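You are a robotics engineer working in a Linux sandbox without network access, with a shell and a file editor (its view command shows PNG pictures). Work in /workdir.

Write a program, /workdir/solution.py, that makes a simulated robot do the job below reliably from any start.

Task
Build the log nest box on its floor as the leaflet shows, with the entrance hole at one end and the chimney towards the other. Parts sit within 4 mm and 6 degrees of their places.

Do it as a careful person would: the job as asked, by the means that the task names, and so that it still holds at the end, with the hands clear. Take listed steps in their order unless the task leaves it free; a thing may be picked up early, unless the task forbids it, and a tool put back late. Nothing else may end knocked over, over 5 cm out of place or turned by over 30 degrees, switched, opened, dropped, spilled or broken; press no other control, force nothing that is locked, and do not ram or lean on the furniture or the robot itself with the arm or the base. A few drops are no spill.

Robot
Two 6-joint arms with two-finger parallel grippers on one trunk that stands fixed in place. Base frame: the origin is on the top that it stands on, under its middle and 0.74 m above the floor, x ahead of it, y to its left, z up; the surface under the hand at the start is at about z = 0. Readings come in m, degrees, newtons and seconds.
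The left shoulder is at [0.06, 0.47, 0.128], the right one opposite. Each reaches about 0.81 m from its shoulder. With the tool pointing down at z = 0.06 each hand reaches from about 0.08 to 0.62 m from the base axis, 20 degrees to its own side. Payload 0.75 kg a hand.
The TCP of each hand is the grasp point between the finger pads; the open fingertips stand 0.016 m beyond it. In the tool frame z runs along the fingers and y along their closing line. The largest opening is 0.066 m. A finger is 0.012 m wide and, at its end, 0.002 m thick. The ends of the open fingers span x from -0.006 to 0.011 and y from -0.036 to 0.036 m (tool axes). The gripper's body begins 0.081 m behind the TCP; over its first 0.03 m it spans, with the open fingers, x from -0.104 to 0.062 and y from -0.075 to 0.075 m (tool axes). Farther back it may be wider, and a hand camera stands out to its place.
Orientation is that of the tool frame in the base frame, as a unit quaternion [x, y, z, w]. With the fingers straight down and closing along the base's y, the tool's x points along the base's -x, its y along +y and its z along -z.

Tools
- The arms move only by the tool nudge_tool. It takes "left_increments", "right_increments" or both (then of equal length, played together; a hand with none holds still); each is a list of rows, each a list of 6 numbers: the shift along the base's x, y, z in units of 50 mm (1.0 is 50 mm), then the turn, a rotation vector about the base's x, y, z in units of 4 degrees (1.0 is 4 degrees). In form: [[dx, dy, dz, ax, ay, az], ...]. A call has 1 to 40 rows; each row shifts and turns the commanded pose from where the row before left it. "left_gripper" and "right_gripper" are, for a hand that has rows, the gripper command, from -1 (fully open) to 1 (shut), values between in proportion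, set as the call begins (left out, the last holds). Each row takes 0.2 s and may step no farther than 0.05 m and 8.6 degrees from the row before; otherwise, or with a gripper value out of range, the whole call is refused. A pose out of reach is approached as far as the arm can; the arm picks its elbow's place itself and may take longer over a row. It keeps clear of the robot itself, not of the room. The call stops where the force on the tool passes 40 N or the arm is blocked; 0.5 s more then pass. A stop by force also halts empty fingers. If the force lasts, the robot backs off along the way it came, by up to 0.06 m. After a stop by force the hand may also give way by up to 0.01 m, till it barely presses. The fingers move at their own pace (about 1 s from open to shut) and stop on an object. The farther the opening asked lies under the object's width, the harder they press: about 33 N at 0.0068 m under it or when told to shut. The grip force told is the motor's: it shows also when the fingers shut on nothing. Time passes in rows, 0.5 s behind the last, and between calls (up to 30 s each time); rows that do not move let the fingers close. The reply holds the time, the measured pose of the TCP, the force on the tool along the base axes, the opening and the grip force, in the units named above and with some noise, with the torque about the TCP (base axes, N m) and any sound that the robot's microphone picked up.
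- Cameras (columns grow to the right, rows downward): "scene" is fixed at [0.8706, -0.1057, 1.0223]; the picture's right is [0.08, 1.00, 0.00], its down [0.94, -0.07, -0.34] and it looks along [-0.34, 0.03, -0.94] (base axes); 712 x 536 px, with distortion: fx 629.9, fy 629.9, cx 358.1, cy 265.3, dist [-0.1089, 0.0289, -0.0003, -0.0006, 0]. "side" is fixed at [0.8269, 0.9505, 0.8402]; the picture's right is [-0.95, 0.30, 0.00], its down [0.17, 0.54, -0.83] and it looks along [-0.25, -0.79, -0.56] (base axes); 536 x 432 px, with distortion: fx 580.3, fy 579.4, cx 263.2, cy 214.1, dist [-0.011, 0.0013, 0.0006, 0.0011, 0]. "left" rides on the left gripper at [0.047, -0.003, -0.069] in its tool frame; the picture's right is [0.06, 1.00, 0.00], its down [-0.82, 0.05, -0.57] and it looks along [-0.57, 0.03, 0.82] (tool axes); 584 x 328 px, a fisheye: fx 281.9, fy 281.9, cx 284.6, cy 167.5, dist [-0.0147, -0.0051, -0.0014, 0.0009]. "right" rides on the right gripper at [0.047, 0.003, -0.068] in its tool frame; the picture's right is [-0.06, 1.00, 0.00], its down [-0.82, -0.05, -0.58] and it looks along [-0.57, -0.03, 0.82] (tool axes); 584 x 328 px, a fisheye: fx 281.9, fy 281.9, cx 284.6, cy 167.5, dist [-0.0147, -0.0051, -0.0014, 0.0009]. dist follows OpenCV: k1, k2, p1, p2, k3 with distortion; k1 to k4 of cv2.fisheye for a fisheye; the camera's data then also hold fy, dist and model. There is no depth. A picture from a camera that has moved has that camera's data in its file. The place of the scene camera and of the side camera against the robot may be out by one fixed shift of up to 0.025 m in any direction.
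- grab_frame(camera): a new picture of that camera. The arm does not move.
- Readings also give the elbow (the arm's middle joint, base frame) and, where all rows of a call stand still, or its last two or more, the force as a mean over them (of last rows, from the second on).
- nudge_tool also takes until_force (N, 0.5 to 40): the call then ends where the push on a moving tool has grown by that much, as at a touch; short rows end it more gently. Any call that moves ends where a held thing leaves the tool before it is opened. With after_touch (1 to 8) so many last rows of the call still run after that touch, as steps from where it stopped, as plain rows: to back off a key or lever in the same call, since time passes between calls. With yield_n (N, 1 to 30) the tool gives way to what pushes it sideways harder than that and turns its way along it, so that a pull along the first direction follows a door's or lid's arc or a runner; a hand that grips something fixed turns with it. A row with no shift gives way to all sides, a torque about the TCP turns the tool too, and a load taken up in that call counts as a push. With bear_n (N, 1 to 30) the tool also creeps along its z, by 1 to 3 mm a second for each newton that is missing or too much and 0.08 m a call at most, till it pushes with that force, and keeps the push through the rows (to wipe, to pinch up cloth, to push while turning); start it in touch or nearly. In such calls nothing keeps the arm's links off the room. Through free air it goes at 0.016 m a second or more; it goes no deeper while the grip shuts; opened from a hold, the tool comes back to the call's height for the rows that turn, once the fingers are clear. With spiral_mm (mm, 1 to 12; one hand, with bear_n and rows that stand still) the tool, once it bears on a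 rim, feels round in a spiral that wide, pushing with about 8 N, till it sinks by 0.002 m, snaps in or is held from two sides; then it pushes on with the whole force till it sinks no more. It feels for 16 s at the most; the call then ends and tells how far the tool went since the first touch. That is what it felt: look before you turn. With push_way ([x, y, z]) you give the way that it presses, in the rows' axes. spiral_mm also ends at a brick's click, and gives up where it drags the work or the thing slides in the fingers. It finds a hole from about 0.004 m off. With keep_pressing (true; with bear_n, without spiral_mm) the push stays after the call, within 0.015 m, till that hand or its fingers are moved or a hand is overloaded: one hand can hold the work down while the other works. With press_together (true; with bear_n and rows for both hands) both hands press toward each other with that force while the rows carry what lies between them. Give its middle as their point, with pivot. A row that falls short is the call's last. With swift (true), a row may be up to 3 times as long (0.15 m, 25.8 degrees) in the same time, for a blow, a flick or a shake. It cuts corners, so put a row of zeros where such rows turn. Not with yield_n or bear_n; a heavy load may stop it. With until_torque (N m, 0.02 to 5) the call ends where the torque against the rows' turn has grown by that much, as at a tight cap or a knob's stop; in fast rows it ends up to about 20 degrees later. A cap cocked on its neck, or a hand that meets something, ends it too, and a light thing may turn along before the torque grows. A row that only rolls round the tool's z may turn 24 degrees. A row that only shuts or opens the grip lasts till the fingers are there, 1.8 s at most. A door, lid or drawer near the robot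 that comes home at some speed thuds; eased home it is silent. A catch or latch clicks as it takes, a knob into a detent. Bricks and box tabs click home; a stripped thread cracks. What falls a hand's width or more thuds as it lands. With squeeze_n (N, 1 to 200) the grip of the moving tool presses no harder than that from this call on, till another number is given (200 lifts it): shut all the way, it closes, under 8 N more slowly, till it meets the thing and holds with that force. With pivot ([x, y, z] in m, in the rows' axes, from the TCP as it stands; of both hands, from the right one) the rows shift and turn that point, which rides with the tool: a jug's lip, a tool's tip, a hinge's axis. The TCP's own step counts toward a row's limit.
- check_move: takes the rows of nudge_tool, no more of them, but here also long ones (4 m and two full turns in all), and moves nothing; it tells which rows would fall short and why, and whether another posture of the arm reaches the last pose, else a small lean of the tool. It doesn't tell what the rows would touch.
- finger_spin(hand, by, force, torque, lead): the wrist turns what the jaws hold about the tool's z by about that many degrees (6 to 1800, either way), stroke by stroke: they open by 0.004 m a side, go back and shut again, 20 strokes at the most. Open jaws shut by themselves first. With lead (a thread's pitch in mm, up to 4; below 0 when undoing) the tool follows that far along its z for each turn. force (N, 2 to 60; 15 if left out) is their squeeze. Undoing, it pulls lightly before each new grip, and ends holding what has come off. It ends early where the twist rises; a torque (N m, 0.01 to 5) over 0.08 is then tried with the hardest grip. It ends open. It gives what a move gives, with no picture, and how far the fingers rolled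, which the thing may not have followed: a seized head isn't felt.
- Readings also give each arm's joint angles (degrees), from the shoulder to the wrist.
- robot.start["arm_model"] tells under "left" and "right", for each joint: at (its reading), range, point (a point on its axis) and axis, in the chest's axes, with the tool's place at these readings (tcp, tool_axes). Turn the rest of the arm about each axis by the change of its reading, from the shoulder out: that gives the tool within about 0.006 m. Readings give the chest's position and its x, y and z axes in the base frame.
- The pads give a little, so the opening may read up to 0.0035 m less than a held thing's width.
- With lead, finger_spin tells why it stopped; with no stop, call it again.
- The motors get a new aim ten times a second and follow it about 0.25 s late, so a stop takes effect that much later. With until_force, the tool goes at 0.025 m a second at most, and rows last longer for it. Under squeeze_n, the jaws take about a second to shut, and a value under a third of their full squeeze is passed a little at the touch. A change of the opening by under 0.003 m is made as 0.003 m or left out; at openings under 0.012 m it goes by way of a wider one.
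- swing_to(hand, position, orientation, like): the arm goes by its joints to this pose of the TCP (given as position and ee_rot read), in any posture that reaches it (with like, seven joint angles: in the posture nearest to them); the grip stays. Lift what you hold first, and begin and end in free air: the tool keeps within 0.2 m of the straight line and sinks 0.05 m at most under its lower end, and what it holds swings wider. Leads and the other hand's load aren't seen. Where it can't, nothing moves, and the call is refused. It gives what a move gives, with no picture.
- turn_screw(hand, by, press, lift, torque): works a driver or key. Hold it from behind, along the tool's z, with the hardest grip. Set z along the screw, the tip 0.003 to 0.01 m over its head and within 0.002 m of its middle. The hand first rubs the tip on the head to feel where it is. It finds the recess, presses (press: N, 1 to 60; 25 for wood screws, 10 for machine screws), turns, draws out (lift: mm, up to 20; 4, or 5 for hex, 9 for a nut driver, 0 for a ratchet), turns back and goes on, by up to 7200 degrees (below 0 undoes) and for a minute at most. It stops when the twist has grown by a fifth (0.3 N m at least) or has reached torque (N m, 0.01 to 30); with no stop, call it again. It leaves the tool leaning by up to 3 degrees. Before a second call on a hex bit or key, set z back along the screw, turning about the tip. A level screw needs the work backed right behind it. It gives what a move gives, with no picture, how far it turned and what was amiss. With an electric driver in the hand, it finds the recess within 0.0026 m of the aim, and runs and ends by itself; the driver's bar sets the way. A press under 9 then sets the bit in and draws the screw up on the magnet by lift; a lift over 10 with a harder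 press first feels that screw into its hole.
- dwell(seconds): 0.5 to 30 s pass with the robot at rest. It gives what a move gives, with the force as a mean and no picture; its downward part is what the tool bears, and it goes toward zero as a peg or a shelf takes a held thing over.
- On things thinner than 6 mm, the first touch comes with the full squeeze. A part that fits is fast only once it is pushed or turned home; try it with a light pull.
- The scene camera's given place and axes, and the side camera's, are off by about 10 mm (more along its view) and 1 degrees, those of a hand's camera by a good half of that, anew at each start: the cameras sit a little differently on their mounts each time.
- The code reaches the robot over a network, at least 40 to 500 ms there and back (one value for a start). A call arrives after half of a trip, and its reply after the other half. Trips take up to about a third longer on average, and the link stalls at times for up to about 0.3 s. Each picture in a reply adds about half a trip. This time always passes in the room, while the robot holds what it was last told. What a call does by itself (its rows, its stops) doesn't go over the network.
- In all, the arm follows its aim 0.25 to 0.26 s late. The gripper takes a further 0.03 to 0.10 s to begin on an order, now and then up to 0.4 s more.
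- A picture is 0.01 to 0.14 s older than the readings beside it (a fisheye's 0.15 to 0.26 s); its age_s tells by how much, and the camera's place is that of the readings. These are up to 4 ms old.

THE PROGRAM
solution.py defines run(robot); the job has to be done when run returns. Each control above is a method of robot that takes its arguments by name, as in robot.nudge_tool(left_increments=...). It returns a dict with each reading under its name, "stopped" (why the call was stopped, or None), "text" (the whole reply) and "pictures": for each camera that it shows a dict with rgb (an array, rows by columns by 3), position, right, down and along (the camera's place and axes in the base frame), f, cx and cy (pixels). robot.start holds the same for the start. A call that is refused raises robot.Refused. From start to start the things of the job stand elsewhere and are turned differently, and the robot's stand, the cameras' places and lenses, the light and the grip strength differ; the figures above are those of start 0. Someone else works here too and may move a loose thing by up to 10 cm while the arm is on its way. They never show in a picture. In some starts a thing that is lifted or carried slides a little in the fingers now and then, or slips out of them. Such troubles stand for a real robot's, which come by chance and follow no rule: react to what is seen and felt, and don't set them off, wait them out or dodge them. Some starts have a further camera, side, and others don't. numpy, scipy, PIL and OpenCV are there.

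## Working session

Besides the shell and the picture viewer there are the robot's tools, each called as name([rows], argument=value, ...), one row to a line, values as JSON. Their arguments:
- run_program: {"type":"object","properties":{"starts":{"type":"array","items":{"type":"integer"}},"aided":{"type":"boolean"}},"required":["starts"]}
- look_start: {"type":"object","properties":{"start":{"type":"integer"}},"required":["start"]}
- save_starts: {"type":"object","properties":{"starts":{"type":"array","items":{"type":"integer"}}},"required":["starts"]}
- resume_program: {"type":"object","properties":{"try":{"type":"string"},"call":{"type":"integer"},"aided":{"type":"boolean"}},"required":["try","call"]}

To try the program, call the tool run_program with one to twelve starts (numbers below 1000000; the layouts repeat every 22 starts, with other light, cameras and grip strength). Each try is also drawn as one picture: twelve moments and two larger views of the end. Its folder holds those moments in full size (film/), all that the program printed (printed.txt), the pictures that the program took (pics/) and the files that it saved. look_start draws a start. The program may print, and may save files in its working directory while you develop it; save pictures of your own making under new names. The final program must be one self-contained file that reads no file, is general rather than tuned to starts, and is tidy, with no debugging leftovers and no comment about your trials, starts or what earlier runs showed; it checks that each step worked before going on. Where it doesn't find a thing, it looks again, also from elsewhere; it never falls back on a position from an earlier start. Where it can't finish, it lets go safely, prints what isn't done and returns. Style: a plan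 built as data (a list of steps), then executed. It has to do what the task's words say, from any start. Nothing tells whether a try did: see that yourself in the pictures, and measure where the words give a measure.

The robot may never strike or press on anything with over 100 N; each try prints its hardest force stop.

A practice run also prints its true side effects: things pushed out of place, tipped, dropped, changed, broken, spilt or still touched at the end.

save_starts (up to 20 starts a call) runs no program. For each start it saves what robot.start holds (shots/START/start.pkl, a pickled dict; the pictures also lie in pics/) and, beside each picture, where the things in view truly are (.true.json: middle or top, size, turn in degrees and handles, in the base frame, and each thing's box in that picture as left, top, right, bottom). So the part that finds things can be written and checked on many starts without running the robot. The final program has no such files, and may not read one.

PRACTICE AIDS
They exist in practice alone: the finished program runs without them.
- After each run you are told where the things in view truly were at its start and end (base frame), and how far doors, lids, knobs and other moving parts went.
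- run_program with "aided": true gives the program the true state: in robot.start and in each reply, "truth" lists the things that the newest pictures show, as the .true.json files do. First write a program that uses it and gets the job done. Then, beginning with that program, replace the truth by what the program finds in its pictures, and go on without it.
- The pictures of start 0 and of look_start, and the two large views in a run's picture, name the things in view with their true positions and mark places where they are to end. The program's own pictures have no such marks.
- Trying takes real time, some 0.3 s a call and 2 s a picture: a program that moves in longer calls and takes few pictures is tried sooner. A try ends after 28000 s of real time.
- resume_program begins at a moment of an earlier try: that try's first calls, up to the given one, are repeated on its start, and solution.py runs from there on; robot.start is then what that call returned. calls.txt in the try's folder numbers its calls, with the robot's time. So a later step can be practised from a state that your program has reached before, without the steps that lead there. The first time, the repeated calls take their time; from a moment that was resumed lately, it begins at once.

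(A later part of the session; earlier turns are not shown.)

```bash
cd /workdir; cat src/e_arm.py src/f_bench.py
```

```text
# ---------------------------------------------------------------- an arm: where it truly is, and how to get it elsewhere

class Trouble(Exception):
    """Something did not go as meant."""


PINCH = np.array([2.9, 0, 10]) * MM
FULL_WIDTH = 66 * MM
SHOULDER = np.eye(6)[1]

# What separates the true pose from the readings: the joints' zeros, their give under the arm's weight,
# the places of the base and of the tool, and a rest that holds only near the present posture.
ZEROS, GIVE, BASE, TOOL, REST = (slice(n, n + 6) for n in range(0, 30, 6))
ERRORS = np.repeat([2.2 * DEG, 2.2 * DEG, 0.3 * DEG, 0.6 * DEG, 20 * MM, 0.7 * DEG, MM, 0.5 * DEG, 1.2 * MM, 0.3 * DEG], 3)


def tool_pose(x, y, z, yaw=0, lean=0):
    return shift(x, y, z) @ turn("z", yaw) @ turn("y", 180 - lean)


class Arm:
    def __init__(self, robot, side):
        self.robot, self.side = robot, side
        start = robot.start
        model = start["arm_model"][side]
        points = np.vstack([np.array(model["point"])[[1, 3, 5]], model["tcp"]])
        self.shoulder = points[0] + start["chest position"]
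        self.lengths = np.linalg.norm(np.diff(points, axis=0), axis=1)
        self.q = self.inverse_kinematics(self.read_pose(start))
        self.aim = self.inverse_kinematics(shift(z=8 * MM) @ levelled(self.read_pose(start)))
        self.width = start[f"{side}_width"]
        limits = np.delete(np.array(model["range"]).T - start[f"{side}_joint angles"], 2, axis=1) * DEG + self.q
        self.low, self.high = limits[0] + 5 * DEG, limits[1] - 5 * DEG
        self.low[[2, 4]] = 20 * DEG, 14 * DEG
        self.mount = self.read_mount = inverse(self.read_pose(start)) @ camera_pose(start["pictures"][side])
        self.error, self.doubt = np.zeros(len(ERRORS)), np.diag(ERRORS ** 2)
        # Each joint sags from its aim and stops short of it by its play. The aim itself is known only by reckoning.
        self.sag, self.play = np.array([[0, 0.65, 0.55, 0, 0.15, 0], [0.27, 0.6, 0.55, 0.18, 0.22, 0.27]]) * DEG
        self.drag_doubt = np.diag(np.concatenate([[3 * MM] * 3, [0.3 * DEG] * 3, 0.5 * self.play, 0.3 * self.play]) ** 2)
        self.load = self.grip = None

    def read_pose(self, reading):
        return pose(reading[f"{self.side}_position"], Rotation.from_quat(reading[f"{self.side}_ee_rot"]).as_matrix())

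    def frames(self, q):
        frame, frames = pose(self.shoulder), []
        for axis, angle, length in zip("zyyzyz", q / DEG, (0, 0, self.lengths[0], self.lengths[1], 0, self.lengths[2])):
            frame = frame @ shift(z=length) @ turn(axis, angle)
            frames.append(frame)
        return frames

    def inverse_kinematics(self, T):
        upper, fore, tool = self.lengths
        wrist = T[:3, 3] - tool * T[:3, 2] - self.shoulder
        span = np.linalg.norm(wrist)
        if not 0.1 < span < upper + fore:
            return None
        waist, slope = np.arctan2(wrist[1], wrist[0]), np.arctan2(np.hypot(*wrist[:2]), wrist[2])
        first = slope - np.arccos((upper ** 2 + span ** 2 - fore ** 2) / (2 * upper * span))
        second = slope + np.arccos((fore ** 2 + span ** 2 - upper ** 2) / (2 * fore * span))
        M = turn("y", -second / DEG) @ turn("z", -waist / DEG) @ T
        return np.array([waist, first, second - first, np.arctan2(M[1, 2], M[0, 2]),
                         np.arccos(np.clip(M[2, 2], -1, 1)), np.arctan2(M[2, 1], -M[2, 0])])

    def jacobian(self, q, point):
        frames = self.frames(q)
        axes = np.array([frame[:3, k] for frame, k in zip(frames, (2, 1, 1, 2, 1, 2))])
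        return np.hstack([np.cross(axes, point - np.array(frames)[:, :3, 3]), axes]).T

    @staticmethod
    def bend(q, error):
        """How far the joints truly stand from their readings."""
        (s, s3, s4), (c, c3, c4) = (f([q[1] + q[2], q[3], q[4]]) for f in (np.sin, np.cos))
        elbow = 3.7 * s + 0.8 * (s * c4 + c * c3 * s4)
        weight = [0, 6 * np.sin(q[1]) + elbow - 6, elbow - 3, -0.8 * s * s3 * s4, 0.8 * (c * s4 + s * c3 * c4), 0]
        return error[ZEROS] + error[GIVE] * weight

    def tool(self, q=None, error=None):
        """Where the tool truly is at these readings."""
        q, error = self.q if q is None else q, self.error if error is None else error
        chain = self.frames(q + self.bend(q, error))[-1]
        return moved(moved(np.eye(4), error[BASE]) @ chain @ moved(np.eye(4), error[TOOL]), error[REST])

    def joints_for(self, T):
        """The readings at which the tool truly has this pose, or None if it is out of reach."""
        base, tool = (inverse(moved(np.eye(4), self.error[part])) for part in (BASE, TOOL))
        true = self.inverse_kinematics(base @ moved(T, -self.error[REST]) @ tool)
        if true is None:
            return None
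        return true - self.bend(true - self.bend(true, self.error), self.error)

    def strain(self, q):
        """How awkward a posture is; infinite beyond the joints' limits."""
        if q is None or (q < self.low).any() or (q > self.high).any():
            return np.inf
        return (np.maximum(0, 1 - np.minimum(q - self.low, self.high - q) / (20 * DEG)) ** 2).sum() + 0.05 * (q[3:] ** 2) @ (1, 0, 1)

    def body(self, q=None, width=None):
        """The fingers, the palm and the two links."""
        q = self.q if q is None else q
        links = [Thing("link", moved(np.eye(4), self.error[BASE]) @ frame) for frame in self.frames(q + self.bend(q, self.error))[1:3]]
        return gripper(self.tool(q), self.width if width is None else width) + links

    def raised(self, q, height):
        """The posture in which the shoulder alone has lifted the tool by that height."""
        lever = self.tool(q)[:3, 3] - self.shoulder - self.error[BASE][:3]
        radius = lever[0] * np.cos(q[0]) + lever[1] * np.sin(q[0])
        rise = np.arcsin(np.clip((lever[2] + height) / np.hypot(radius, lever[2]), -1, 0.9)) - np.arctan2(lever[2], radius)
        return q - SHOULDER * rise

    # -- learning from the hand's camera

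    def camera(self):
        """The camera's expected pose, and how that depends on the errors."""
        T = self.tool() @ self.mount
        steps = np.eye(len(ERRORS)) * 1e-5
        return T, np.array([gap(self.tool(error=self.error + step) @ self.mount, T) for step in steps]).T / 1e-5

    def camera_doubt(self):
        H = self.camera()[1]
        return H @ self.doubt @ H.T

    def learn(self, seen, doubt_left):
        """Takes in where a fit has put the camera."""
        for _ in range(3):
            T, H = self.camera()
            before = H @ self.doubt @ H.T
            gain = self.doubt @ H.T @ np.linalg.inv(before)
            self.error = self.error + gain @ gap(seen, T)
        left = np.linalg.inv(np.linalg.inv(doubt_left + spread(0.2, 0.05)) + 1e-3 * np.linalg.inv(before))
        self.doubt = self.doubt - gain @ (before - left) @ gain.T

    def forget(self, share, upset=0):
        """Lets that share of what is known about the rest lapse, and allows for an upset of so many times its size."""
        keep = np.ones(len(ERRORS))
        keep[REST] = 1 - share
        self.error = self.error * keep
        self.doubt = self.doubt * np.outer(keep, keep) + np.diag((1 - keep ** 2) * ERRORS ** 2)
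        self.doubt[REST, REST] += np.diag((upset * ERRORS[REST]) ** 2)

    def note(self, T):
        """Takes in a new reading of the tool's pose."""
        q = self.inverse_kinematics(T)
        if q is not None:
            self.forget(1 - np.exp(-np.linalg.norm(q - self.q) / (60 * DEG) - 0.01))
            self.q = q
        if self.load:
            self.load.T = self.tool() @ self.grip

    # -- moving

    def send(self, rows, **options):
        reply = self.robot.nudge_tool(**{f"{self.side}_increments": np.round(rows, 6).tolist()}, **options)
        self.note(self.read_pose(reply))
        self.width = reply[f"{self.side}_width"]
        if reply["stopped"]:
            self.aim = self.q - self.sag
            self.drag_doubt[:6, :6] += spread(8, 1.5)
            raise Trouble(f"the {self.side} arm was stopped: {reply['stopped']}")

    def rows_to(self, aim, pace):
        """Rows that take the joints to a new aim, easing in and out."""
        for count in itertools.count(2):
            speed = np.minimum(1, np.minimum(np.arange(count) + 0.6, count - 0.6 - np.arange(count)) / 2.5)
            path = [self.frames(self.aim + share * (aim - self.aim))[-1] for share in np.cumsum([0, *speed]) / speed.sum()]
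            steps = np.array([gap(after, before) for before, after in zip(path, path[1:])])
            if (np.linalg.norm(steps.reshape(-1, 2, 3), axis=2) < pace * np.array([45 * MM, 8.2 * DEG])).all():
                self.aim = aim
                return list(steps / np.repeat([50 * MM, 4 * DEG], 3))

    def move(self, *goals, pace=1.0, touching=False, opening=None):
        """Takes the readings through these postures, allowing for sag and play. Idle joints rest in the middle of their play."""
        options = {} if opening is None else {f"{self.side}_gripper": 1 - 2 * opening / FULL_WIDTH}
        start, way, rows = self.q, np.zeros(6), []
        for before, goal in zip((start,) + goals, goals):
            way = np.where(np.abs(goal - before) > 0.02 * DEG, np.sign(goal - before), way)
            rows += self.rows_to(goal - self.sag + way * self.play, pace) + [np.zeros(6)]
        for first in range(0, len(rows), 40):
            self.send(rows[first:first + 40], **options)
        self.learn_drag(goals[-1], way * (not touching), min(1, np.linalg.norm(goals[-1] - start) / (40 * DEG)))

    def learn_drag(self, goal, way, change):
        """Corrects the aim, the sag and the play by how far the joints that moved have missed their goal."""
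        self.drag_doubt[6:, 6:] += np.diag(np.concatenate([(0.04 + 0.4 * change) * self.play, (0.03 + 0.1 * change) * self.play]) ** 2)
        T = self.frames(self.aim)[-1]
        from_pose = np.linalg.inv(self.jacobian(self.aim, T[:3, 3])) @ block_diag(np.eye(3), T[:3, :3])
        H = np.hstack([from_pose, np.eye(6), -np.diag(way)])[way != 0]
        gain = self.drag_doubt @ H.T @ np.linalg.inv(H @ self.drag_doubt @ H.T + np.eye(len(H)) * ((0.06 + 0.1 * change) * DEG) ** 2)
        aim, sag, play = (gain @ (self.q - goal)[way != 0]).reshape(3, 6)
        self.aim, self.sag, self.play = self.aim + from_pose @ aim, self.sag + sag, np.clip(self.play + play, 0.05 * DEG, 1.3 * DEG)
        self.drag_doubt = self.drag_doubt - gain @ H @ self.drag_doubt

    def set_opening(self, opening, **options):
        self.send([np.zeros(6)], **{f"{self.side}_gripper": 1 - 2 * opening / FULL_WIDTH}, **options)

    def fewest_moves(self, T, point, tolerance):
        """A posture near enough to a pose, at a point, for which as few joints as may be have to move besides the shoulder."""
        exact = self.joints_for(T)
        if exact is None:
            raise Trouble(f"the {self.side} arm cannot reach that far")
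        J = self.jacobian(exact + self.bend(exact, self.error), point - self.error[BASE][:3]) / tolerance[:, None]
        scatter = (np.linalg.norm(J, axis=0) * (0.04 * DEG + 0.15 * self.play)) ** 2
        options = []
        for free in map(np.array, itertools.product((False, True), (True,), *[(False, True)] * 4)):
            off = (self.q - exact) * ~free
            off[free] = -np.linalg.lstsq(J[:, free], J @ off, rcond=None)[0]
            options.append((((J @ off) ** 2).sum() + scatter @ free, np.where(free, exact + off, self.q)))
        return min(options, key=lambda option: option[0])[1]

    def poise(self, T, point, tolerance, height):
        """Brings the tool to that height from where the shoulder alone can lower it to a pose. Tells whether it had to move."""
        for attempt in range(4):
            goal = self.fewest_moves(T, point, tolerance)
            above = self.raised(goal, height)
            if abs(above[1] - self.q[1]) < 0.35 * DEG:
                above[1] = self.q[1]
            if np.abs(above - self.q).max() < 0.02 * DEG:
                break
            self.move(above, pace=0.4)
        return attempt > 0


# ---------------------------------------------------------------- the bench: what lies where, and free ways through it

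STOCK = {"board": 1, "floor": 1, "roof": 1, "log": 12, "leaflet": 1, "plain gable": 2, "ridge pole": 1, "chimney": 1}
TABLE = Thing("table", np.eye(4))
SURE = spread((1, 1, 0.3), (0.15, 0.15, 0.5))
JUST_LET_GO = spread(2, 2)


class Bench:
    def __init__(self, robot):
        self.robot = robot
        self.arms = [Arm(robot, "left"), Arm(robot, "right")]
        self.things, self.built, self.missing = [], [], dict(STOCK)
        self.balance, self.fixed, self.album = {}, {}, []

    def other(self, arm):
        return self.arms[arm is self.arms[0]]

    def the(self, kind):
        return next((thing for thing in self.things if thing.kind == kind), None)

    def holder(self, thing):
        return next((arm for arm in self.arms if arm.load is thing), None)

    def lying(self, *but):
        return [thing for thing in self.things if thing not in but and not self.holder(thing)]

    def nearest_first(self, point):
        return sorted(self.arms, key=lambda arm: np.linalg.norm(arm.shoulder - point))

    # -- pictures

    def grab(self, camera):
        return self.robot.grab_frame(camera=camera)["pictures"][camera]

    def fixed_view(self, camera):
        picture = self.grab(camera)
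        if camera not in self.balance:
            self.balance[camera] = white_balance(picture["rgb"])
        view = View(picture, self.balance[camera])
        view.screens = [part for arm in self.arms for part in arm.body() + [Thing("base", pose(arm.shoulder))]]
        if camera in self.fixed:
            view.T = self.fixed[camera]
        elif self.things:
            tie = Tie(view, view.T, spread(25, 1.2))
            search([view], self.things, view, tie.doubt, 20000)
            fit([view], self.things, [tie], (6, 4, 3, 2, 2))
            self.fixed[camera] = view.T
        return view

    def hand_view(self, arm, picture):
        arm.note(camera_pose(picture) @ inverse(arm.read_mount))
        view = View(picture, self.balance[arm.side])
        view.T = arm.tool() @ arm.mount
        view.riding, view.screens = gripper(inverse(arm.mount), arm.width)[:2], self.other(arm).body()
        return view

    def look(self, *arms):
        """Takes a picture with each of these hands and fits all poses to them. Tells how well each thing is borne out."""
        return self.adjust({arm: self.hand_view(arm, self.grab(arm.side)) for arm in arms})

    def tie(self, thing, views, slack):
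        arm, floor = self.holder(thing), self.the("floor")
        if arm in views:
            tool = arm.tool()
            A = carried(thing.T[:3, 3] - apply(tool, PINCH))
            doubt = A @ spread((2, 0.4, 2), (2, 3, 0.8), tool[:3, :3]) @ A.T
            return Tie(thing, inverse(arm.mount) @ arm.grip, doubt * slack ** 2, views[arm])
        if thing in self.built and thing is not floor:
            return Tie(thing, inverse(floor.T) @ thing.T, thing.doubt * slack ** 2, floor)
        return Tie(thing, thing.T, (spread(3, 2) if arm else thing.doubt) + (slack > 1) * spread((8, 8, 0), (0, 0, 5)))

    def adjust(self, views):
        pictures, before = list(views.values()), {thing: thing.T for thing in self.things}
        ties = {thing: self.tie(thing, views, 1) for thing in self.things}
        slack = {thing: self.tie(thing, views, 3) for thing in self.things}
        for upset in False, True:
            for thing, T in before.items():
                thing.T = T
            for arm, view in views.items():
                view.T = arm.tool() @ arm.mount
                ties[view] = Tie(view, view.T, arm.camera_doubt())
                if upset or np.trace(ties[view].doubt[3:, 3:]) > (1.5 * DEG) ** 2:
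                    search([view], self.lying(), view, ties[view].doubt, 20000)
                    if arm.load:
                        arm.load.T = view.T @ ties[arm.load].offset
            support = fit(pictures, self.things, list(ties.values()), (9, 5, 3, 2, 2))
            if all(support[view].expected < 60 or support[view].share > 0.4 for view in pictures) or upset:
                break
            for arm in views:
                arm.forget(0, 4)
        doubtful = [thing for thing in self.things if support[thing].poor]
        if doubtful:
            for thing in doubtful:
                ties[thing] = slack[thing]
                search(pictures, self.things, thing, ties[thing].doubt, 4000)
            support = fit(pictures, self.things, list(ties.values()), (6, 4, 2, 2))
        self.take_in(views, support, before)
        return support

    def take_in(self, views, support, before):
        """Keeps what a fit has borne out, and undoes the rest."""
        floor = self.the("floor")
        shifted = floor.T @ inverse(before[floor]) if floor and support[floor].good else np.eye(4)
        for arm, view in views.items():
            if not support[view].poor:
                arm.learn(view.T, support[view].doubt)
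            if arm.load and support[arm.load].good:
                arm.grip = arm.mount @ inverse(view.T) @ arm.load.T
        for thing in self.things:
            arm = self.holder(thing)
            if arm:
                thing.T = arm.tool() @ arm.grip
            elif not support[thing].good:
                thing.T = shifted @ before[thing] if thing in self.built else before[thing]
            elif thing in self.built and thing is not floor:
                thing.doubt = spread((0.7, 0.7, 0.5), 0.5)
            else:
                self.settle(thing, support[thing].doubt)
        self.album = self.album[-15:] + list(views.values())

    def settle(self, thing, doubt):
        """Takes a thing that lies level to rest exactly so."""
        resting = Thing(thing.kind, levelled(thing.T))
        level = lay(resting, self.the("board"))
        metres, degrees = distance(resting.T, thing.T)
        if level and metres < 2 * MM and degrees < 2.5:
            thing.T, thing.doubt = resting.T, SURE + doubt * np.outer(*[(1, 1, 0, 0, 0, 1)] * 2)
        else:
            thing.doubt = spread(1, 0.7) + doubt

    # -- finding what is missing

    def lose(self, thing):
        self.things.remove(thing)
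        self.missing[thing.kind] = self.missing.get(thing.kind, 0) + 1

    def seek(self, view, kinds=None):
        for kind in kinds or self.missing:
            if self.missing[kind]:
                found = find(view, self.things, kind, self.missing[kind], self.the("board"), RESTS[kind][:1 + ("gable" in kind)])
                self.things += found
                self.missing[kind] -= len(found)

    def glance(self, camera="scene"):
        """Checks with a fixed camera that the loose things still lie where they did, and looks for those that don't."""
        view = self.fixed_view(camera)
        before = {thing: thing.T for thing in self.things}
        support = fit([view], self.things, [Tie(view, view.T, spread(3, 0.2))] + [Tie(t, t.T, spread(1.5, 1)) for t in before], (3, 2))
        self.fixed[camera] = view.T
        for thing, T in before.items():
            thing.T = T
            if support[thing].poor and thing in self.lying(*self.built) and thing.kind not in ("board", "leaflet"):
                self.lose(thing)
        self.seek(view)

    def first_sight(self):
        """Finds the things with the scene camera, whose height and tilt are fitted to their known sizes."""
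        view = self.fixed_view("scene")
        self.seek(view, ("board", "floor", "roof", "log"))
        if self.things:
            fit([view], self.things, [Tie(view, view.T, spread(20, 1.2))] + [Tie(t, t.T, t.doubt) for t in self.things], (6, 4, 3, 2, 2))
        self.fixed["scene"] = view.T
        self.seek(view)
        for thing in self.things:
            thing.doubt = np.minimum(thing.doubt, spread(3, 2))

    def calibrate(self, arm):
        """Looks over the arm's side of the board from several postures, to learn where its camera and tool truly are."""
        board, floor = self.the("board"), self.the("floor")
        end = min((apply(board.T, np.array([0, y, BOARD_TOP])) for y in (-0.33, 0.33)), key=lambda p: np.linalg.norm(p - arm.shoulder))
        shots, postures = [], []
        for share, opening in (0.35, 66), (0, 40), (0.4, 24), (0.8, 66), (1, 44):
            free = self.viewpoints(arm, floor.middle + share * (end - floor.middle), (0.3, 0.38), (45, 60, 75), 70 * MM)
            if postures:
                free = sorted(free, key=lambda q: arm.strain(q) - min(np.minimum(np.abs(q - old), 0.8).sum() for old in postures))
            else:
                free = sorted(free, key=lambda q: arm.strain(q) + 3 * (arm.tool(q) @ arm.mount)[2, 2])
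            for q in free[:1]:
                self.travel(arm, q, opening * MM)
                shots.append((self.grab(arm.side), arm.width))
                postures.append(q)
        balances = [white_balance(picture["rgb"]) for picture, _ in shots]
        self.balance[arm.side] = np.median(balances, axis=0)
        arm.mount = find_mount([(View(picture, self.balance[arm.side]), width) for picture, width in shots], arm.read_mount)
        for picture, arm.width in shots:
            self.adjust({arm: self.hand_view(arm, picture)})

    # -- free postures and ways

    def room(self, arm, q, opening=None, most=40 * MM):
        """How much room the arm and its load have in that posture. Its links need less, the other arm is given more."""
        other, body = self.other(arm), arm.body(q, opening)
        hand, links = body[:3] + ([Thing(arm.load.kind, arm.tool(q) @ arm.grip)] if arm.load else []), body[3:]
        most = clearance(hand, self.lying() + [TABLE], most)
        most = min(most, 3 * clearance(links, self.lying(), most / 3))
        return min(most, clearance(hand + links, other.body() + [other.load] * bool(other.load), most + 10 * MM) - 10 * MM)

    def viewpoints(self, arm, point, distances, elevations, room):
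        """Free postures in which the hand's camera sees a point beside the fingertips."""
        away = point - arm.shoulder
        for azimuth, elevation, far, flip in itertools.product((-70, -35, 0, 35, 70), elevations, distances, (0, 180)):
            sight = tool_pose(*point, np.arctan2(away[1], away[0]) / DEG + azimuth, 90 - elevation) @ shift(z=-far) @ turn("z", flip)
            q = arm.joints_for(sight @ turn("y", 18) @ pose(-arm.mount[:3, 3]))
            if arm.strain(q) < 1.5 and self.room(arm, q, FULL_WIDTH, room) > room - MM:
                yield q

    def way(self, arm, goal, opening):
        """Postures that lead to the goal: up by the shoulder, across, and down by the shoulder."""
        opening = max(opening or 0, arm.width)

        def clear(a, b, room):
            count = 2 + int(np.abs(b - a) @ (0.6, 0.6, 0.4, 0.2, 0.2, 0.12) / (20 * MM))
            return all(self.room(arm, a + share * (b - a), opening, room + MM) >= room for share in np.linspace(0, 1, count))

        ends = [(q, arm.tool(q)[2, 3], min(self.room(arm, q, opening), 12 * MM) - 6 * MM) for q in (arm.q, goal)]
        for level in 0, 0.08, 0.11, 0.14, 0.18, 0.22, 0.27, 0.33, 0.40, 0.47:
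            tops = [arm.raised(q, level - z) if level > z else q for q, z, _ in ends]
            if clear(*tops, 20 * MM) and all(room <= 0 or clear(q, top, room) for (q, _, room), top in zip(ends, tops)):
                return [q for q, last in zip(tops + [goal], [arm.q] + tops) if q is not last]
        return None

    def travel(self, arm, goal, opening=None, make_room=True):
        other = self.other(arm)
        make_room = make_room and not other.load
        way = None if make_room and self.apart(arm, goal) < 35 * MM else self.way(arm, goal, opening)
        if way is None and make_room:
            self.park(other, False)
            way = self.way(arm, goal, opening)
        if way is None:
            raise Trouble(f"the {arm.side} arm finds no free way")
        arm.move(*way, opening=opening)

    def apart(self, arm, q):
        """How near the arm comes to the other one in that posture, or a little below it."""
        return min(clearance(arm.body(arm.raised(q, rise)), self.other(arm).body()) for rise in (0, -50 * MM))

    @staticmethod
    def parked(arm):
        outward = np.sign(arm.shoulder[1]) * 40
        return arm.inverse_kinematics(shift(*arm.shoulder[:2]) @ turn("z", outward) @ tool_pose(0.31, 0, 0.28, lean=10))

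    def park(self, arm, make_room=True):
        if np.abs(arm.q - self.parked(arm)).max() > 3 * DEG:
            self.travel(arm, self.parked(arm), make_room=make_room)

    def survey(self):
        for arm in self.arms:
            arm.move(arm.raised(arm.q, 80 * MM), self.parked(arm), opening=FULL_WIDTH)
        self.first_sight()
        for arm in self.arms:
            self.calibrate(arm)
            self.park(arm)
```

```bash
cd /workdir; cat src/g_routes.py src/h_job.py
```

```text
# ---------------------------------------------------------------- choosing grasps and routes

@dataclass(eq=False)
class Grasp:
    """The tool's pose in the frame of the thing that it holds."""
    T: np.ndarray
    thickness: float
    cost: float = 0.0
    squared: np.ndarray = None


def grasps(spots, thickness, turns=(0, 180), frame=UPRIGHT, crosses=(0, -12, 12, -24, 24)):
    """Grasps at these spots (mm along, mm up), leaning along the thing and, if need be, across it."""
    made = []
    for (along, up), about, lean, cross in itertools.product(spots, turns, range(-60, 61, 10), crosses):
        T, squared = (frame @ shift(along * MM, 0, up * MM) @ turn("z", about) @ turn("x", tilt) @ turn("y", 180 - lean) @ pose(-PINCH)
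                      for tilt in (cross, 0))
        made.append(Grasp(T, thickness * MM, (along / 30) ** 2 + (lean / 55) ** 2 + abs(cross) / 6, squared))
    return made


GABLE_GRASPS = grasps([(0, 53), (-24, 50), (24, 50)], 22)
GRASPS = {
    "log": grasps([(along, 0) for along in (0, -16, 16, -32, 32)], 22),
    "plain gable": GABLE_GRASPS,
    "entrance gable": GABLE_GRASPS,
    "ridge pole": grasps([(along, 2.5) for along in (0, -12, 12, -24, 24)], 16),
    "roof": grasps([(along, 82) for along in (0, -12, 12, -24, 24)], 28, crosses=(0,)),
    "chimney": grasps([(0, 2)], 25.5, turns=(0, 90, 180, 270), crosses=(0,)),
}
APPROACH = 0, 15 * MM, 40 * MM


def cheapest(options, surcharge, most=7.0, patience=150):
    """The least costly of (cost, choice) pairs, once a surcharge that is slow to work out is added."""
    best = None
    for cost, choice in sorted(options, key=lambda option: option[0])[:patience]:
        if cost >= most:
            break
        total = cost + surcharge(choice)
        if total < most:
            most, best = total, choice
    return best


class Router:
    """Works out, for one thing and the places where it may go, how the hands can get it there."""

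    def __init__(self, bench, thing, places):
        self.bench, self.thing, self.places = bench, thing, places
        self.around = bench.lying(thing)
        self.grasps = GRASPS[thing.kind]
        self.known = {}

    def strain(self, arm, at, T):
        return arm.strain(arm.joints_for(at @ T))

    def squeeze(self, arm, at, T, opening):
        """The surcharge for how tightly the arm passes other things on its way down to the thing at that pose."""
        key = arm, at.tobytes(), T.tobytes(), opening
            things, board = self.around + [Thing(self.thing.kind, at)], self.bench.the("board")
            q, room = arm.joints_for(at @ T), 1.0
            for height in APPROACH:
                body = arm.body(arm.raised(q, height), opening)
                room = min(room, clearance(body[:2], [other for other in self.around if other is not board], 8 * MM) / (7 * MM),
                           clearance(body[2:], things + [TABLE], 16 * MM) / (15 * MM))
                if room < 0.3:
                    break
            self.known[key] = np.inf if room < 0.3 else 4 * (1 - room) ** 2

    def opening(self, arm, grasp):
        """The surcharge for taking the thing as it lies, and how wide to open for that."""
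        options = [(min(grasp.thickness + spare * MM, FULL_WIDTH), cost) for spare, cost in ((24, 0), (17, 0.2), (11, 0.7))]
        return min((cost + self.squeeze(arm, self.thing.T, grasp.T, opening), opening) for opening, cost in options)

    def ends(self, arm, T, thickness):
        """The surcharge for setting the thing in its place with that grasp, and the place."""
        options = [(self.strain(arm, place, T), place) for place in self.places]
        options = [(cost + self.squeeze(arm, place, T, thickness + 10 * MM), place) for cost, place in options if cost < np.inf]
        return min(options, key=lambda option: option[0], default=(np.inf, None))

    def takes(self, arm):
        options = [(grasp.cost + self.strain(arm, self.thing.T, grasp.T), grasp) for grasp in self.grasps]
        return sorted((option for option in options if option[0] < np.inf), key=lambda option: option[0])

    def direct(self):
        """An arm and a grasp that serve both to take the thing and to set it in its place."""
        options = [(cost + min(self.strain(arm, place, grasp.squared) for place in self.places), (arm, grasp))
                   for arm in self.bench.arms for cost, grasp in self.takes(arm)]
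        return cheapest(options, lambda c: self.opening(*c)[0] + self.ends(c[0], c[1].squared, c[1].thickness)[0], 6.5)

    def receivers(self, arm):
        """The best grasps with which the arm could set the thing in its place."""
        options = [(grasp.cost + min(self.strain(arm, place, grasp.T) for place in self.places), grasp)
                   for grasp in self.grasps if grasp.T is grasp.squared or np.allclose(grasp.T, grasp.squared)]
        return [option for option in options if option[0] < np.inf]

    def apart(self, T, thickness, grasp):
        """The surcharge for how near two hands come that hold the thing at once."""
        key = T.tobytes(), grasp
            wide = thickness + 24 * MM
            room = min(clearance(gripper(shift(z=a) @ T, wide), gripper(shift(z=b) @ grasp.T, wide), 25 * MM)
                       for a, b in ((0, 0), (0, 30 * MM), (30 * MM, 0)))
            self.known[key] = np.inf if room < 9 * MM else 3 * (1 - room / (25 * MM)) ** 2

    def taker(self, giver, T, thickness, receivers):
        """The grasp with which the other arm can take the thing over and set it in its place, and its cost."""
        arm = self.bench.other(giver)

        def surcharge(grasp):
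            cost = self.apart(T, thickness, grasp)
            return cost if cost == np.inf else cost + self.ends(arm, grasp.T, grasp.thickness)[0]

        facing = [(cost, grasp) for cost, grasp in receivers if np.linalg.norm(apply(grasp.T, (0, 0, -0.1) * np.ones(3)) - apply(T, (0, 0, -0.1) * np.ones(3))) > 0.1]
        grasp = cheapest(facing, surcharge, 8, 25)
        return (np.inf, None) if grasp is None else (grasp.cost + surcharge(grasp), grasp)

    def relay(self):
        """An arm and a grasp with which to take the thing so that the other arm can take it over."""
        receivers = {arm: self.receivers(self.bench.other(arm)) for arm in self.bench.arms}
        options = [(cost, (arm, grasp)) for arm in self.bench.arms for cost, grasp in self.takes(arm)
                   if receivers[arm] and abs(apply(grasp.T, (0, 0, -0.1) * np.ones(3))[0]) > 55 * MM]

        def surcharge(choice):
            arm, grasp = choice
            cost = self.opening(arm, grasp)[0]
            return cost if cost == np.inf else cost + self.taker(arm, grasp.squared, grasp.thickness, receivers[arm])[0]

        return cheapest(options, surcharge, 12, 40)

    def any_grasp(self):
        return cheapest([(cost, (arm, grasp)) for arm in self.bench.arms for cost, grasp in self.takes(arm)], lambda c: self.opening(*c)[0], 15)

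    def meeting(self, giver, grasp):
        """Where in the air the giver should hold the thing for the other arm."""
        taker, held = self.bench.other(giver), inverse(giver.grip)
        between = shift(*-(apply(held, PINCH) + apply(grasp.T, PINCH)) / 2)
        options = []
        for x, y, z, yaw in itertools.product((0.33, 0.37, 0.41, 0.45), (-0.06, 0, 0.06), (0.2, 0.25, 0.29, 0.33), range(0, 360, 15)):
            at = shift(x, y, z) @ turn("z", yaw) @ between
            cost = self.strain(giver, at, held)
            options.append((cost + self.strain(taker, at, grasp.T) if cost < np.inf else cost, at))

        def surcharge(at):
            hands = giver.body(giver.joints_for(at @ held)) + taker.body(taker.joints_for(at @ grasp.T)) + [Thing(self.thing.kind, at)]
            room = clearance(hands, self.around, 50 * MM)
            return np.inf if room < 24 * MM else 2 * (1 - room / (50 * MM))

        return cheapest(options, surcharge)

    def spot(self, arm, thickness):
        """A free spot on the board where the arm can put the thing down, well within reach and with room all round."""
        board, held = self.bench.the("board"), inverse(arm.grip)
        rest = levelled(turn("z", -heading(self.thing.T)) @ pose(rotation=self.thing.T[:3, :3]))
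        options = []
        for x, y, yaw in itertools.product(np.linspace(-0.1, 0.1, 6), np.linspace(-0.36, 0.36, 19), range(0, 360, 30)):
            thing = Thing(self.thing.kind, board.T @ shift(x, y) @ turn("z", yaw) @ rest)
            if lay(thing, board):
                reach = np.linalg.norm(thing.T[:3, 3] - arm.shoulder)
                options.append((self.strain(arm, thing.T, held) + 10 * abs(reach - 0.42), thing))

        def surcharge(thing):
            room = clearance([thing], [other for other in self.around if other is not board], 45 * MM)
            return np.inf if room < 15 * MM else 3 * (1 - room / (45 * MM)) + self.squeeze(arm, thing.T, held, thickness + 10 * MM)

        thing = cheapest(options, surcharge, 12, 1500)
        return thing and thing.T


# ---------------------------------------------------------------- the plan, as the leaflet shows it

@dataclass
class Step:
    """One part, its pose on the floor (x along the sills, towards the chimney) and the stage that it rests on."""
    stage: int
    kind: str
    place: np.ndarray
    on: int


SILL, COURSE, WALL = 18 * MM, 14.5 * MM, 56 * MM
EAVES = SILL + 6.5 * COURSE - 5.5 * MM
ACROSS = turn("z", 90)

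PLAN = [Step(1 + course, "log", shift(z=SILL + course * COURSE) @ turn("z", 90 * (course % 2)) @ shift(y=side * WALL), course)
        for course in range(1, 7) for side in (1, -1)] + [
    Step(8, "entrance gable", shift(-WALL, 0, EAVES) @ ACROSS, 7),
    Step(8, "plain gable", shift(WALL, 0, EAVES) @ ACROSS, 7),
    Step(9, "ridge pole", shift(z=EAVES + 67.5 * MM), 8),
    Step(10, "roof", shift(z=EAVES + 16 * MM), 8),
    Step(11, "chimney", shift(40.2 * MM, 0, EAVES + 127.6 * MM), 10),
]
SYMMETRY = {"roof": (0,), "chimney": (0, 90, 180, 270)}
JOINTS = np.array([(-WALL, 0, 0), (WALL, 0, 0)])

TAKING = np.repeat([1.0 * MM, 1.2 * DEG], 3)
SEATING = np.array([0.5 * MM, 0.5 * MM, 0.5 * MM, 1.0 * DEG, 1.0 * DEG, 0.4 * DEG])


# ---------------------------------------------------------------- carrying it out

class Builder:
    def __init__(self, robot):
        self.bench = Bench(robot)
        self.done = []
        self.thickness = 0

    def prepare(self):
        """Finds everything, tells the gables and the roof's ends apart, and settles which way round the box is built."""
        bench = self.bench
        bench.survey()
        floor, roof = bench.the("floor"), bench.the("roof")
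        gables = [thing for thing in bench.things if thing.kind == "plain gable"]

        def shows(thing, colour, **changes):
            variant = replace(thing, **changes)
            return agreement(bench.album, [variant if other is thing else other for other in bench.things], variant, colour)

        max(gables, key=lambda gable: shows(gable, WHITE, kind="entrance gable")).kind = "entrance gable"
        roof.T = max((roof.T, roof.T @ turn("z", 180)), key=lambda T: shows(roof, PINE, T=T))
        shoulder = bench.nearest_first(bench.the("chimney").middle)[0].shoulder
        floor.T = max((floor.T, floor.T @ turn("z", 180)), key=lambda T: T[:3, 0] @ (shoulder - floor.middle))
        bench.built.append(floor)
        self.done.append((Step(1, "floor", np.eye(4), 0), floor))

    def seat(self, step):
        """Where the part belongs on the parts below it as they truly lie, drawn a little towards its place on the floor."""
        floor = self.bench.the("floor")
        below = [(old, thing) for old, thing in self.done if old.stage == step.on]
        joints = []
        for joint in apply(step.place, JOINTS):
            old, thing = min(below, key=lambda entry: np.linalg.norm(entry[0].place[:3, 3] - joint))
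            actual = nearest_twin(thing, floor.T @ old.place) @ inverse(old.place)
            off = apply(floor.T, joint) - apply(actual, joint)
            joints.append(apply(actual, joint) + np.clip(off, -0.4 * MM, 0.4 * MM))
        T = floor.T @ step.place
        return moved(pose(np.mean(joints, axis=0), T[:3, :3]), [0, 0, 0, *np.cross(T[:3, 0], unit(joints[1] - joints[0]))])

    def places(self, step):
        return [self.seat(step) @ turn("z", degrees) for degrees in SYMMETRY.get(step.kind, (0, 180))]

    def watch(self, arm, q, subjects):
        """Sends the other hand to where its camera best shows how the load of the arm in that posture meets the subjects."""
        bench, watcher = self.bench, self.bench.other(arm)
        load = Thing(arm.load.kind, arm.tool(q) @ arm.grip)
        things = bench.lying() + [load]
        working = [part for height in (0, 70 * MM) for part in arm.body(arm.raised(q, height))] + [load]
        view = copy.copy(next(view for view in reversed(bench.album) if view.fisheye))
        view.riding, view.screens = gripper(inverse(watcher.mount), FULL_WIDTH)[:2], arm.body(q)
        prior = np.linalg.inv(spread(3, 2))

        def blur(posture):
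            if clearance(watcher.body(posture, FULL_WIDTH), working, 50 * MM) < 49 * MM:
                return np.inf
            view.T = watcher.tool(posture) @ watcher.mount
            line = view.outline(things, 8, subjects + [load])
            J = np.hstack([line.pull, np.cross(line.point - load.T[:3, 3], line.pull)])
            own = line.owner == len(things) - 1
            doubt = sum(np.linalg.inv(J[part].T @ J[part] + prior) for part in (own, ~own))
            return np.sqrt(np.diag(doubt) @ SEATING ** -2) + 0.1 * watcher.strain(posture)

        options = list(bench.viewpoints(watcher, load.T[:3, 3], (0.17, 0.23, 0.3, 0.38), (15, 30, 45), 30 * MM))
        best = min(options, key=blur, default=None)
        if best is None or blur(best) == np.inf:
            bench.park(watcher)
            return []
        if blur(watcher.q) > 1.15 * blur(best):
            if bench.apart(watcher, best) < 35 * MM:
                bench.travel(arm, arm.raised(q, 60 * MM))
            bench.travel(watcher, best, FULL_WIDTH)
        return [watcher]

    def take(self, arm, thing, grasp, opening):
        """Grips a thing, be it lying or held by the other hand."""
        bench, giver = self.bench, self.bench.holder(thing)
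        eyes = [arm] + [giver] * bool(giver)
        bench.travel(arm, arm.raised(arm.joints_for(thing.T @ grasp.T), 55 * MM), opening)
        if abs(arm.width - opening) > 4 * MM:
            arm.set_opening(opening)
        start = thing.T
        for attempt in range(5):
            if bench.look(*eyes)[thing].poor or distance(thing.T, start)[0] > 15 * MM:
                raise Trouble(f"the {thing.kind} is not where it was")
            T = thing.T @ grasp.T
            metres, degrees = distance(arm.tool(arm.raised(arm.q, T[2, 3] - arm.tool()[2, 3])), T)
            arm.poise(T, apply(T, PINCH), TAKING, 26 * MM)
            if attempt and metres < 3 * MM and degrees < 2.5:
                break
        for _ in range(2):
            goal = arm.q + SHOULDER * (arm.fewest_moves(T, apply(T, PINCH), TAKING) - arm.q)
            if abs(arm.tool()[2, 3] - T[2, 3]) > MM:
                arm.move(goal, pace=0.3, touching=True)
        if arm.tool()[2, 3] - T[2, 3] > 4 * MM:
            arm.move(arm.raised(arm.q, 55 * MM), pace=0.5)
            raise Trouble(f"the fingers met something on their way to the {thing.kind}")
        arm.set_opening(0)
        if not -5 * MM < arm.width - grasp.thickness < 7 * MM:
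            self.let_go(arm, opening)
            raise Trouble(f"the fingers missed the {thing.kind}")
        if giver:
            self.let_go(giver, self.thickness + 20 * MM)
        arm.load, arm.grip, self.thickness = thing, inverse(arm.tool()) @ thing.T, grasp.thickness
        if arm.width < grasp.thickness:
            arm.grip = squared(arm.grip, grasp)
        if thing in bench.built:
            bench.built.remove(thing)
        if giver:
            bench.park(giver, False)
        else:
            arm.move(arm.raised(arm.q, 50 * MM), pace=0.5)
        self.check_load(arm)

    def check_load(self, arm, *watchers):
        if arm.width < self.thickness - 6 * MM or self.bench.look(arm, *watchers)[arm.load].poor:
            raise Trouble(f"the {arm.load.kind} is no longer held as it was")

    def let_go(self, arm, opening):
        """Opens the hand and lifts it clear."""
        arm.set_opening(min(opening, FULL_WIDTH))
        if arm.load:
            arm.load.doubt = JUST_LET_GO
        arm.load = None
        arm.move(arm.raised(arm.q, 55 * MM), pace=0.5)

    def lower(self, arm, T):
        """Lowers the load by the shoulder until it bears lightly at that pose."""
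        goal = arm.fewest_moves(T @ inverse(arm.grip), T[:3, 3], SEATING)
        arm.move(arm.q + SHOULDER * (arm.raised(goal, -2 * MM) - arm.q), pace=0.15, touching=True)

    def set_in(self, arm, step, place):
        """Sets the arm's load in its seat, and lets go once it is seen to be down."""
        bench, thing = self.bench, arm.load
        hover = HOVER[thing.kind]
        q = arm.joints_for(place @ inverse(arm.grip))
        watchers = self.watch(arm, arm.raised(q, hover), [old for done, old in self.done if done.stage >= step.on - 1])
        bench.travel(arm, arm.raised(q, hover + 25 * MM))
        for attempt in range(4):
            for _ in range(5):
                self.check_load(arm, *watchers)
                place = min(self.places(step), key=lambda T: distance(T, thing.T)[1])
                if not arm.poise(place @ inverse(arm.grip), place[:3, 3], SEATING, hover):
                    break
            self.lower(arm, place)
            self.check_load(arm, *watchers)
            if (apply(thing.T, JOINTS) - apply(place, JOINTS))[:, 2].min() < 2 * MM:
                self.let_go(arm, self.thickness + 10 * MM)
                bench.built.append(thing)
                bench.look(arm, *watchers)
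                return
            arm.move(arm.raised(arm.q, hover), pace=0.3)
        raise Trouble(f"the {thing.kind} does not go down into its place")

    def put_down(self, arm, at):
        bench = self.bench
        bench.travel(arm, arm.raised(arm.joints_for(at @ inverse(arm.grip)), 35 * MM))
        self.check_load(arm)
        arm.poise(at @ inverse(arm.grip), at[:3, 3], TAKING, 12 * MM)
        self.lower(arm, at)
        self.let_go(arm, self.thickness + 10 * MM)
        bench.look(arm)

    def sits(self, step, thing):
        place = self.seat(step)
        off = apply(nearest_twin(thing, place), JOINTS) - apply(place, JOINTS)
        return np.abs(off[:, :2]).max() < 3 * MM and np.abs(off[:, 2]).max() < 2.3 * MM

    def fetch(self, step):
        """Takes up a part for the step. Those nearest to the box go first, while its walls are low."""
        bench = self.bench
        floor = bench.the("floor")
        parts = sorted((thing for thing in bench.lying(*bench.built) if thing.kind == step.kind),
                       key=lambda thing: np.linalg.norm(thing.middle - floor.middle))
        routers = [Router(bench, thing, self.places(step)) for thing in parts]
        for routes in (Router.direct, Router.relay), (Router.any_grasp,):
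            for router, route in itertools.product(routers, routes):
                choice = route(router)
                if choice:
                    self.take(choice[0], router.thing, choice[1], router.opening(*choice)[1])
                    return router.thing
        raise Trouble(f"no {step.kind} can be reached")

    def deliver(self, step, thing):
        """Gets a held part into its seat: at once, by way of the other hand, or else puts it down to take it anew."""
        bench, arm = self.bench, self.bench.holder(thing)
        router = Router(bench, thing, self.places(step))
        cost, place = router.ends(arm, inverse(arm.grip), self.thickness)
        if cost < 5:
            return self.set_in(arm, step, place)
        taker = bench.other(arm)
        grasp = router.taker(arm, inverse(arm.grip), self.thickness, router.receivers(taker))[1]
        at = grasp and router.meeting(arm, grasp)
        if at is not None:
            bench.travel(arm, arm.joints_for(at @ inverse(arm.grip)))
            self.check_load(arm)
            self.take(taker, thing, grasp, grasp.thickness + 24 * MM)
            return self.deliver(step, thing)
        at = router.spot(arm, self.thickness)
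        if at is None:
            raise Trouble(f"there is no room to put the {thing.kind} down")
        self.put_down(arm, at)

    def carry_out(self, step):
        bench = self.bench
        for attempt in range(4):
            bench.glance()
            thing = self.fetch(step)
            self.deliver(step, thing)
            if thing in bench.built and self.sits(step, thing):
                self.done.append((step, thing))
                return True
            if thing in bench.built:
                bench.built.remove(thing)
        return False


HOVER = {"log": 13 * MM, "plain gable": 14 * MM, "entrance gable": 14 * MM, "ridge pole": 22 * MM, "roof": 22 * MM, "chimney": 24 * MM}


def nearest_twin(thing, T):
    """Of the poses in which a thing looks the same as it does now, the one nearest to T."""
    return min((thing.T @ turn("z", degrees) for degrees in SYMMETRY.get(thing.kind, (0, 180))), key=lambda twin: distance(twin, T)[1])


def squared(grip, grasp):
    """A thing's pose in the tool's frame once the pads have turned it parallel to themselves and centred it."""
    spot, normal = apply(grip @ grasp.squared, PINCH), (grip @ grasp.squared)[:3, 1]
    turned = moved(pose(spot), [0, 0, 0, *np.cross(normal, (0, 1, 0))]) @ pose(-spot) @ grip
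    return shift(y=-spot[1]) @ turned


def run(robot):
    builder = Builder(robot)
    builder.prepare()
    for step in PLAN:
        if not builder.carry_out(step):
            break
    for arm in builder.bench.arms:
        builder.bench.park(arm)
```

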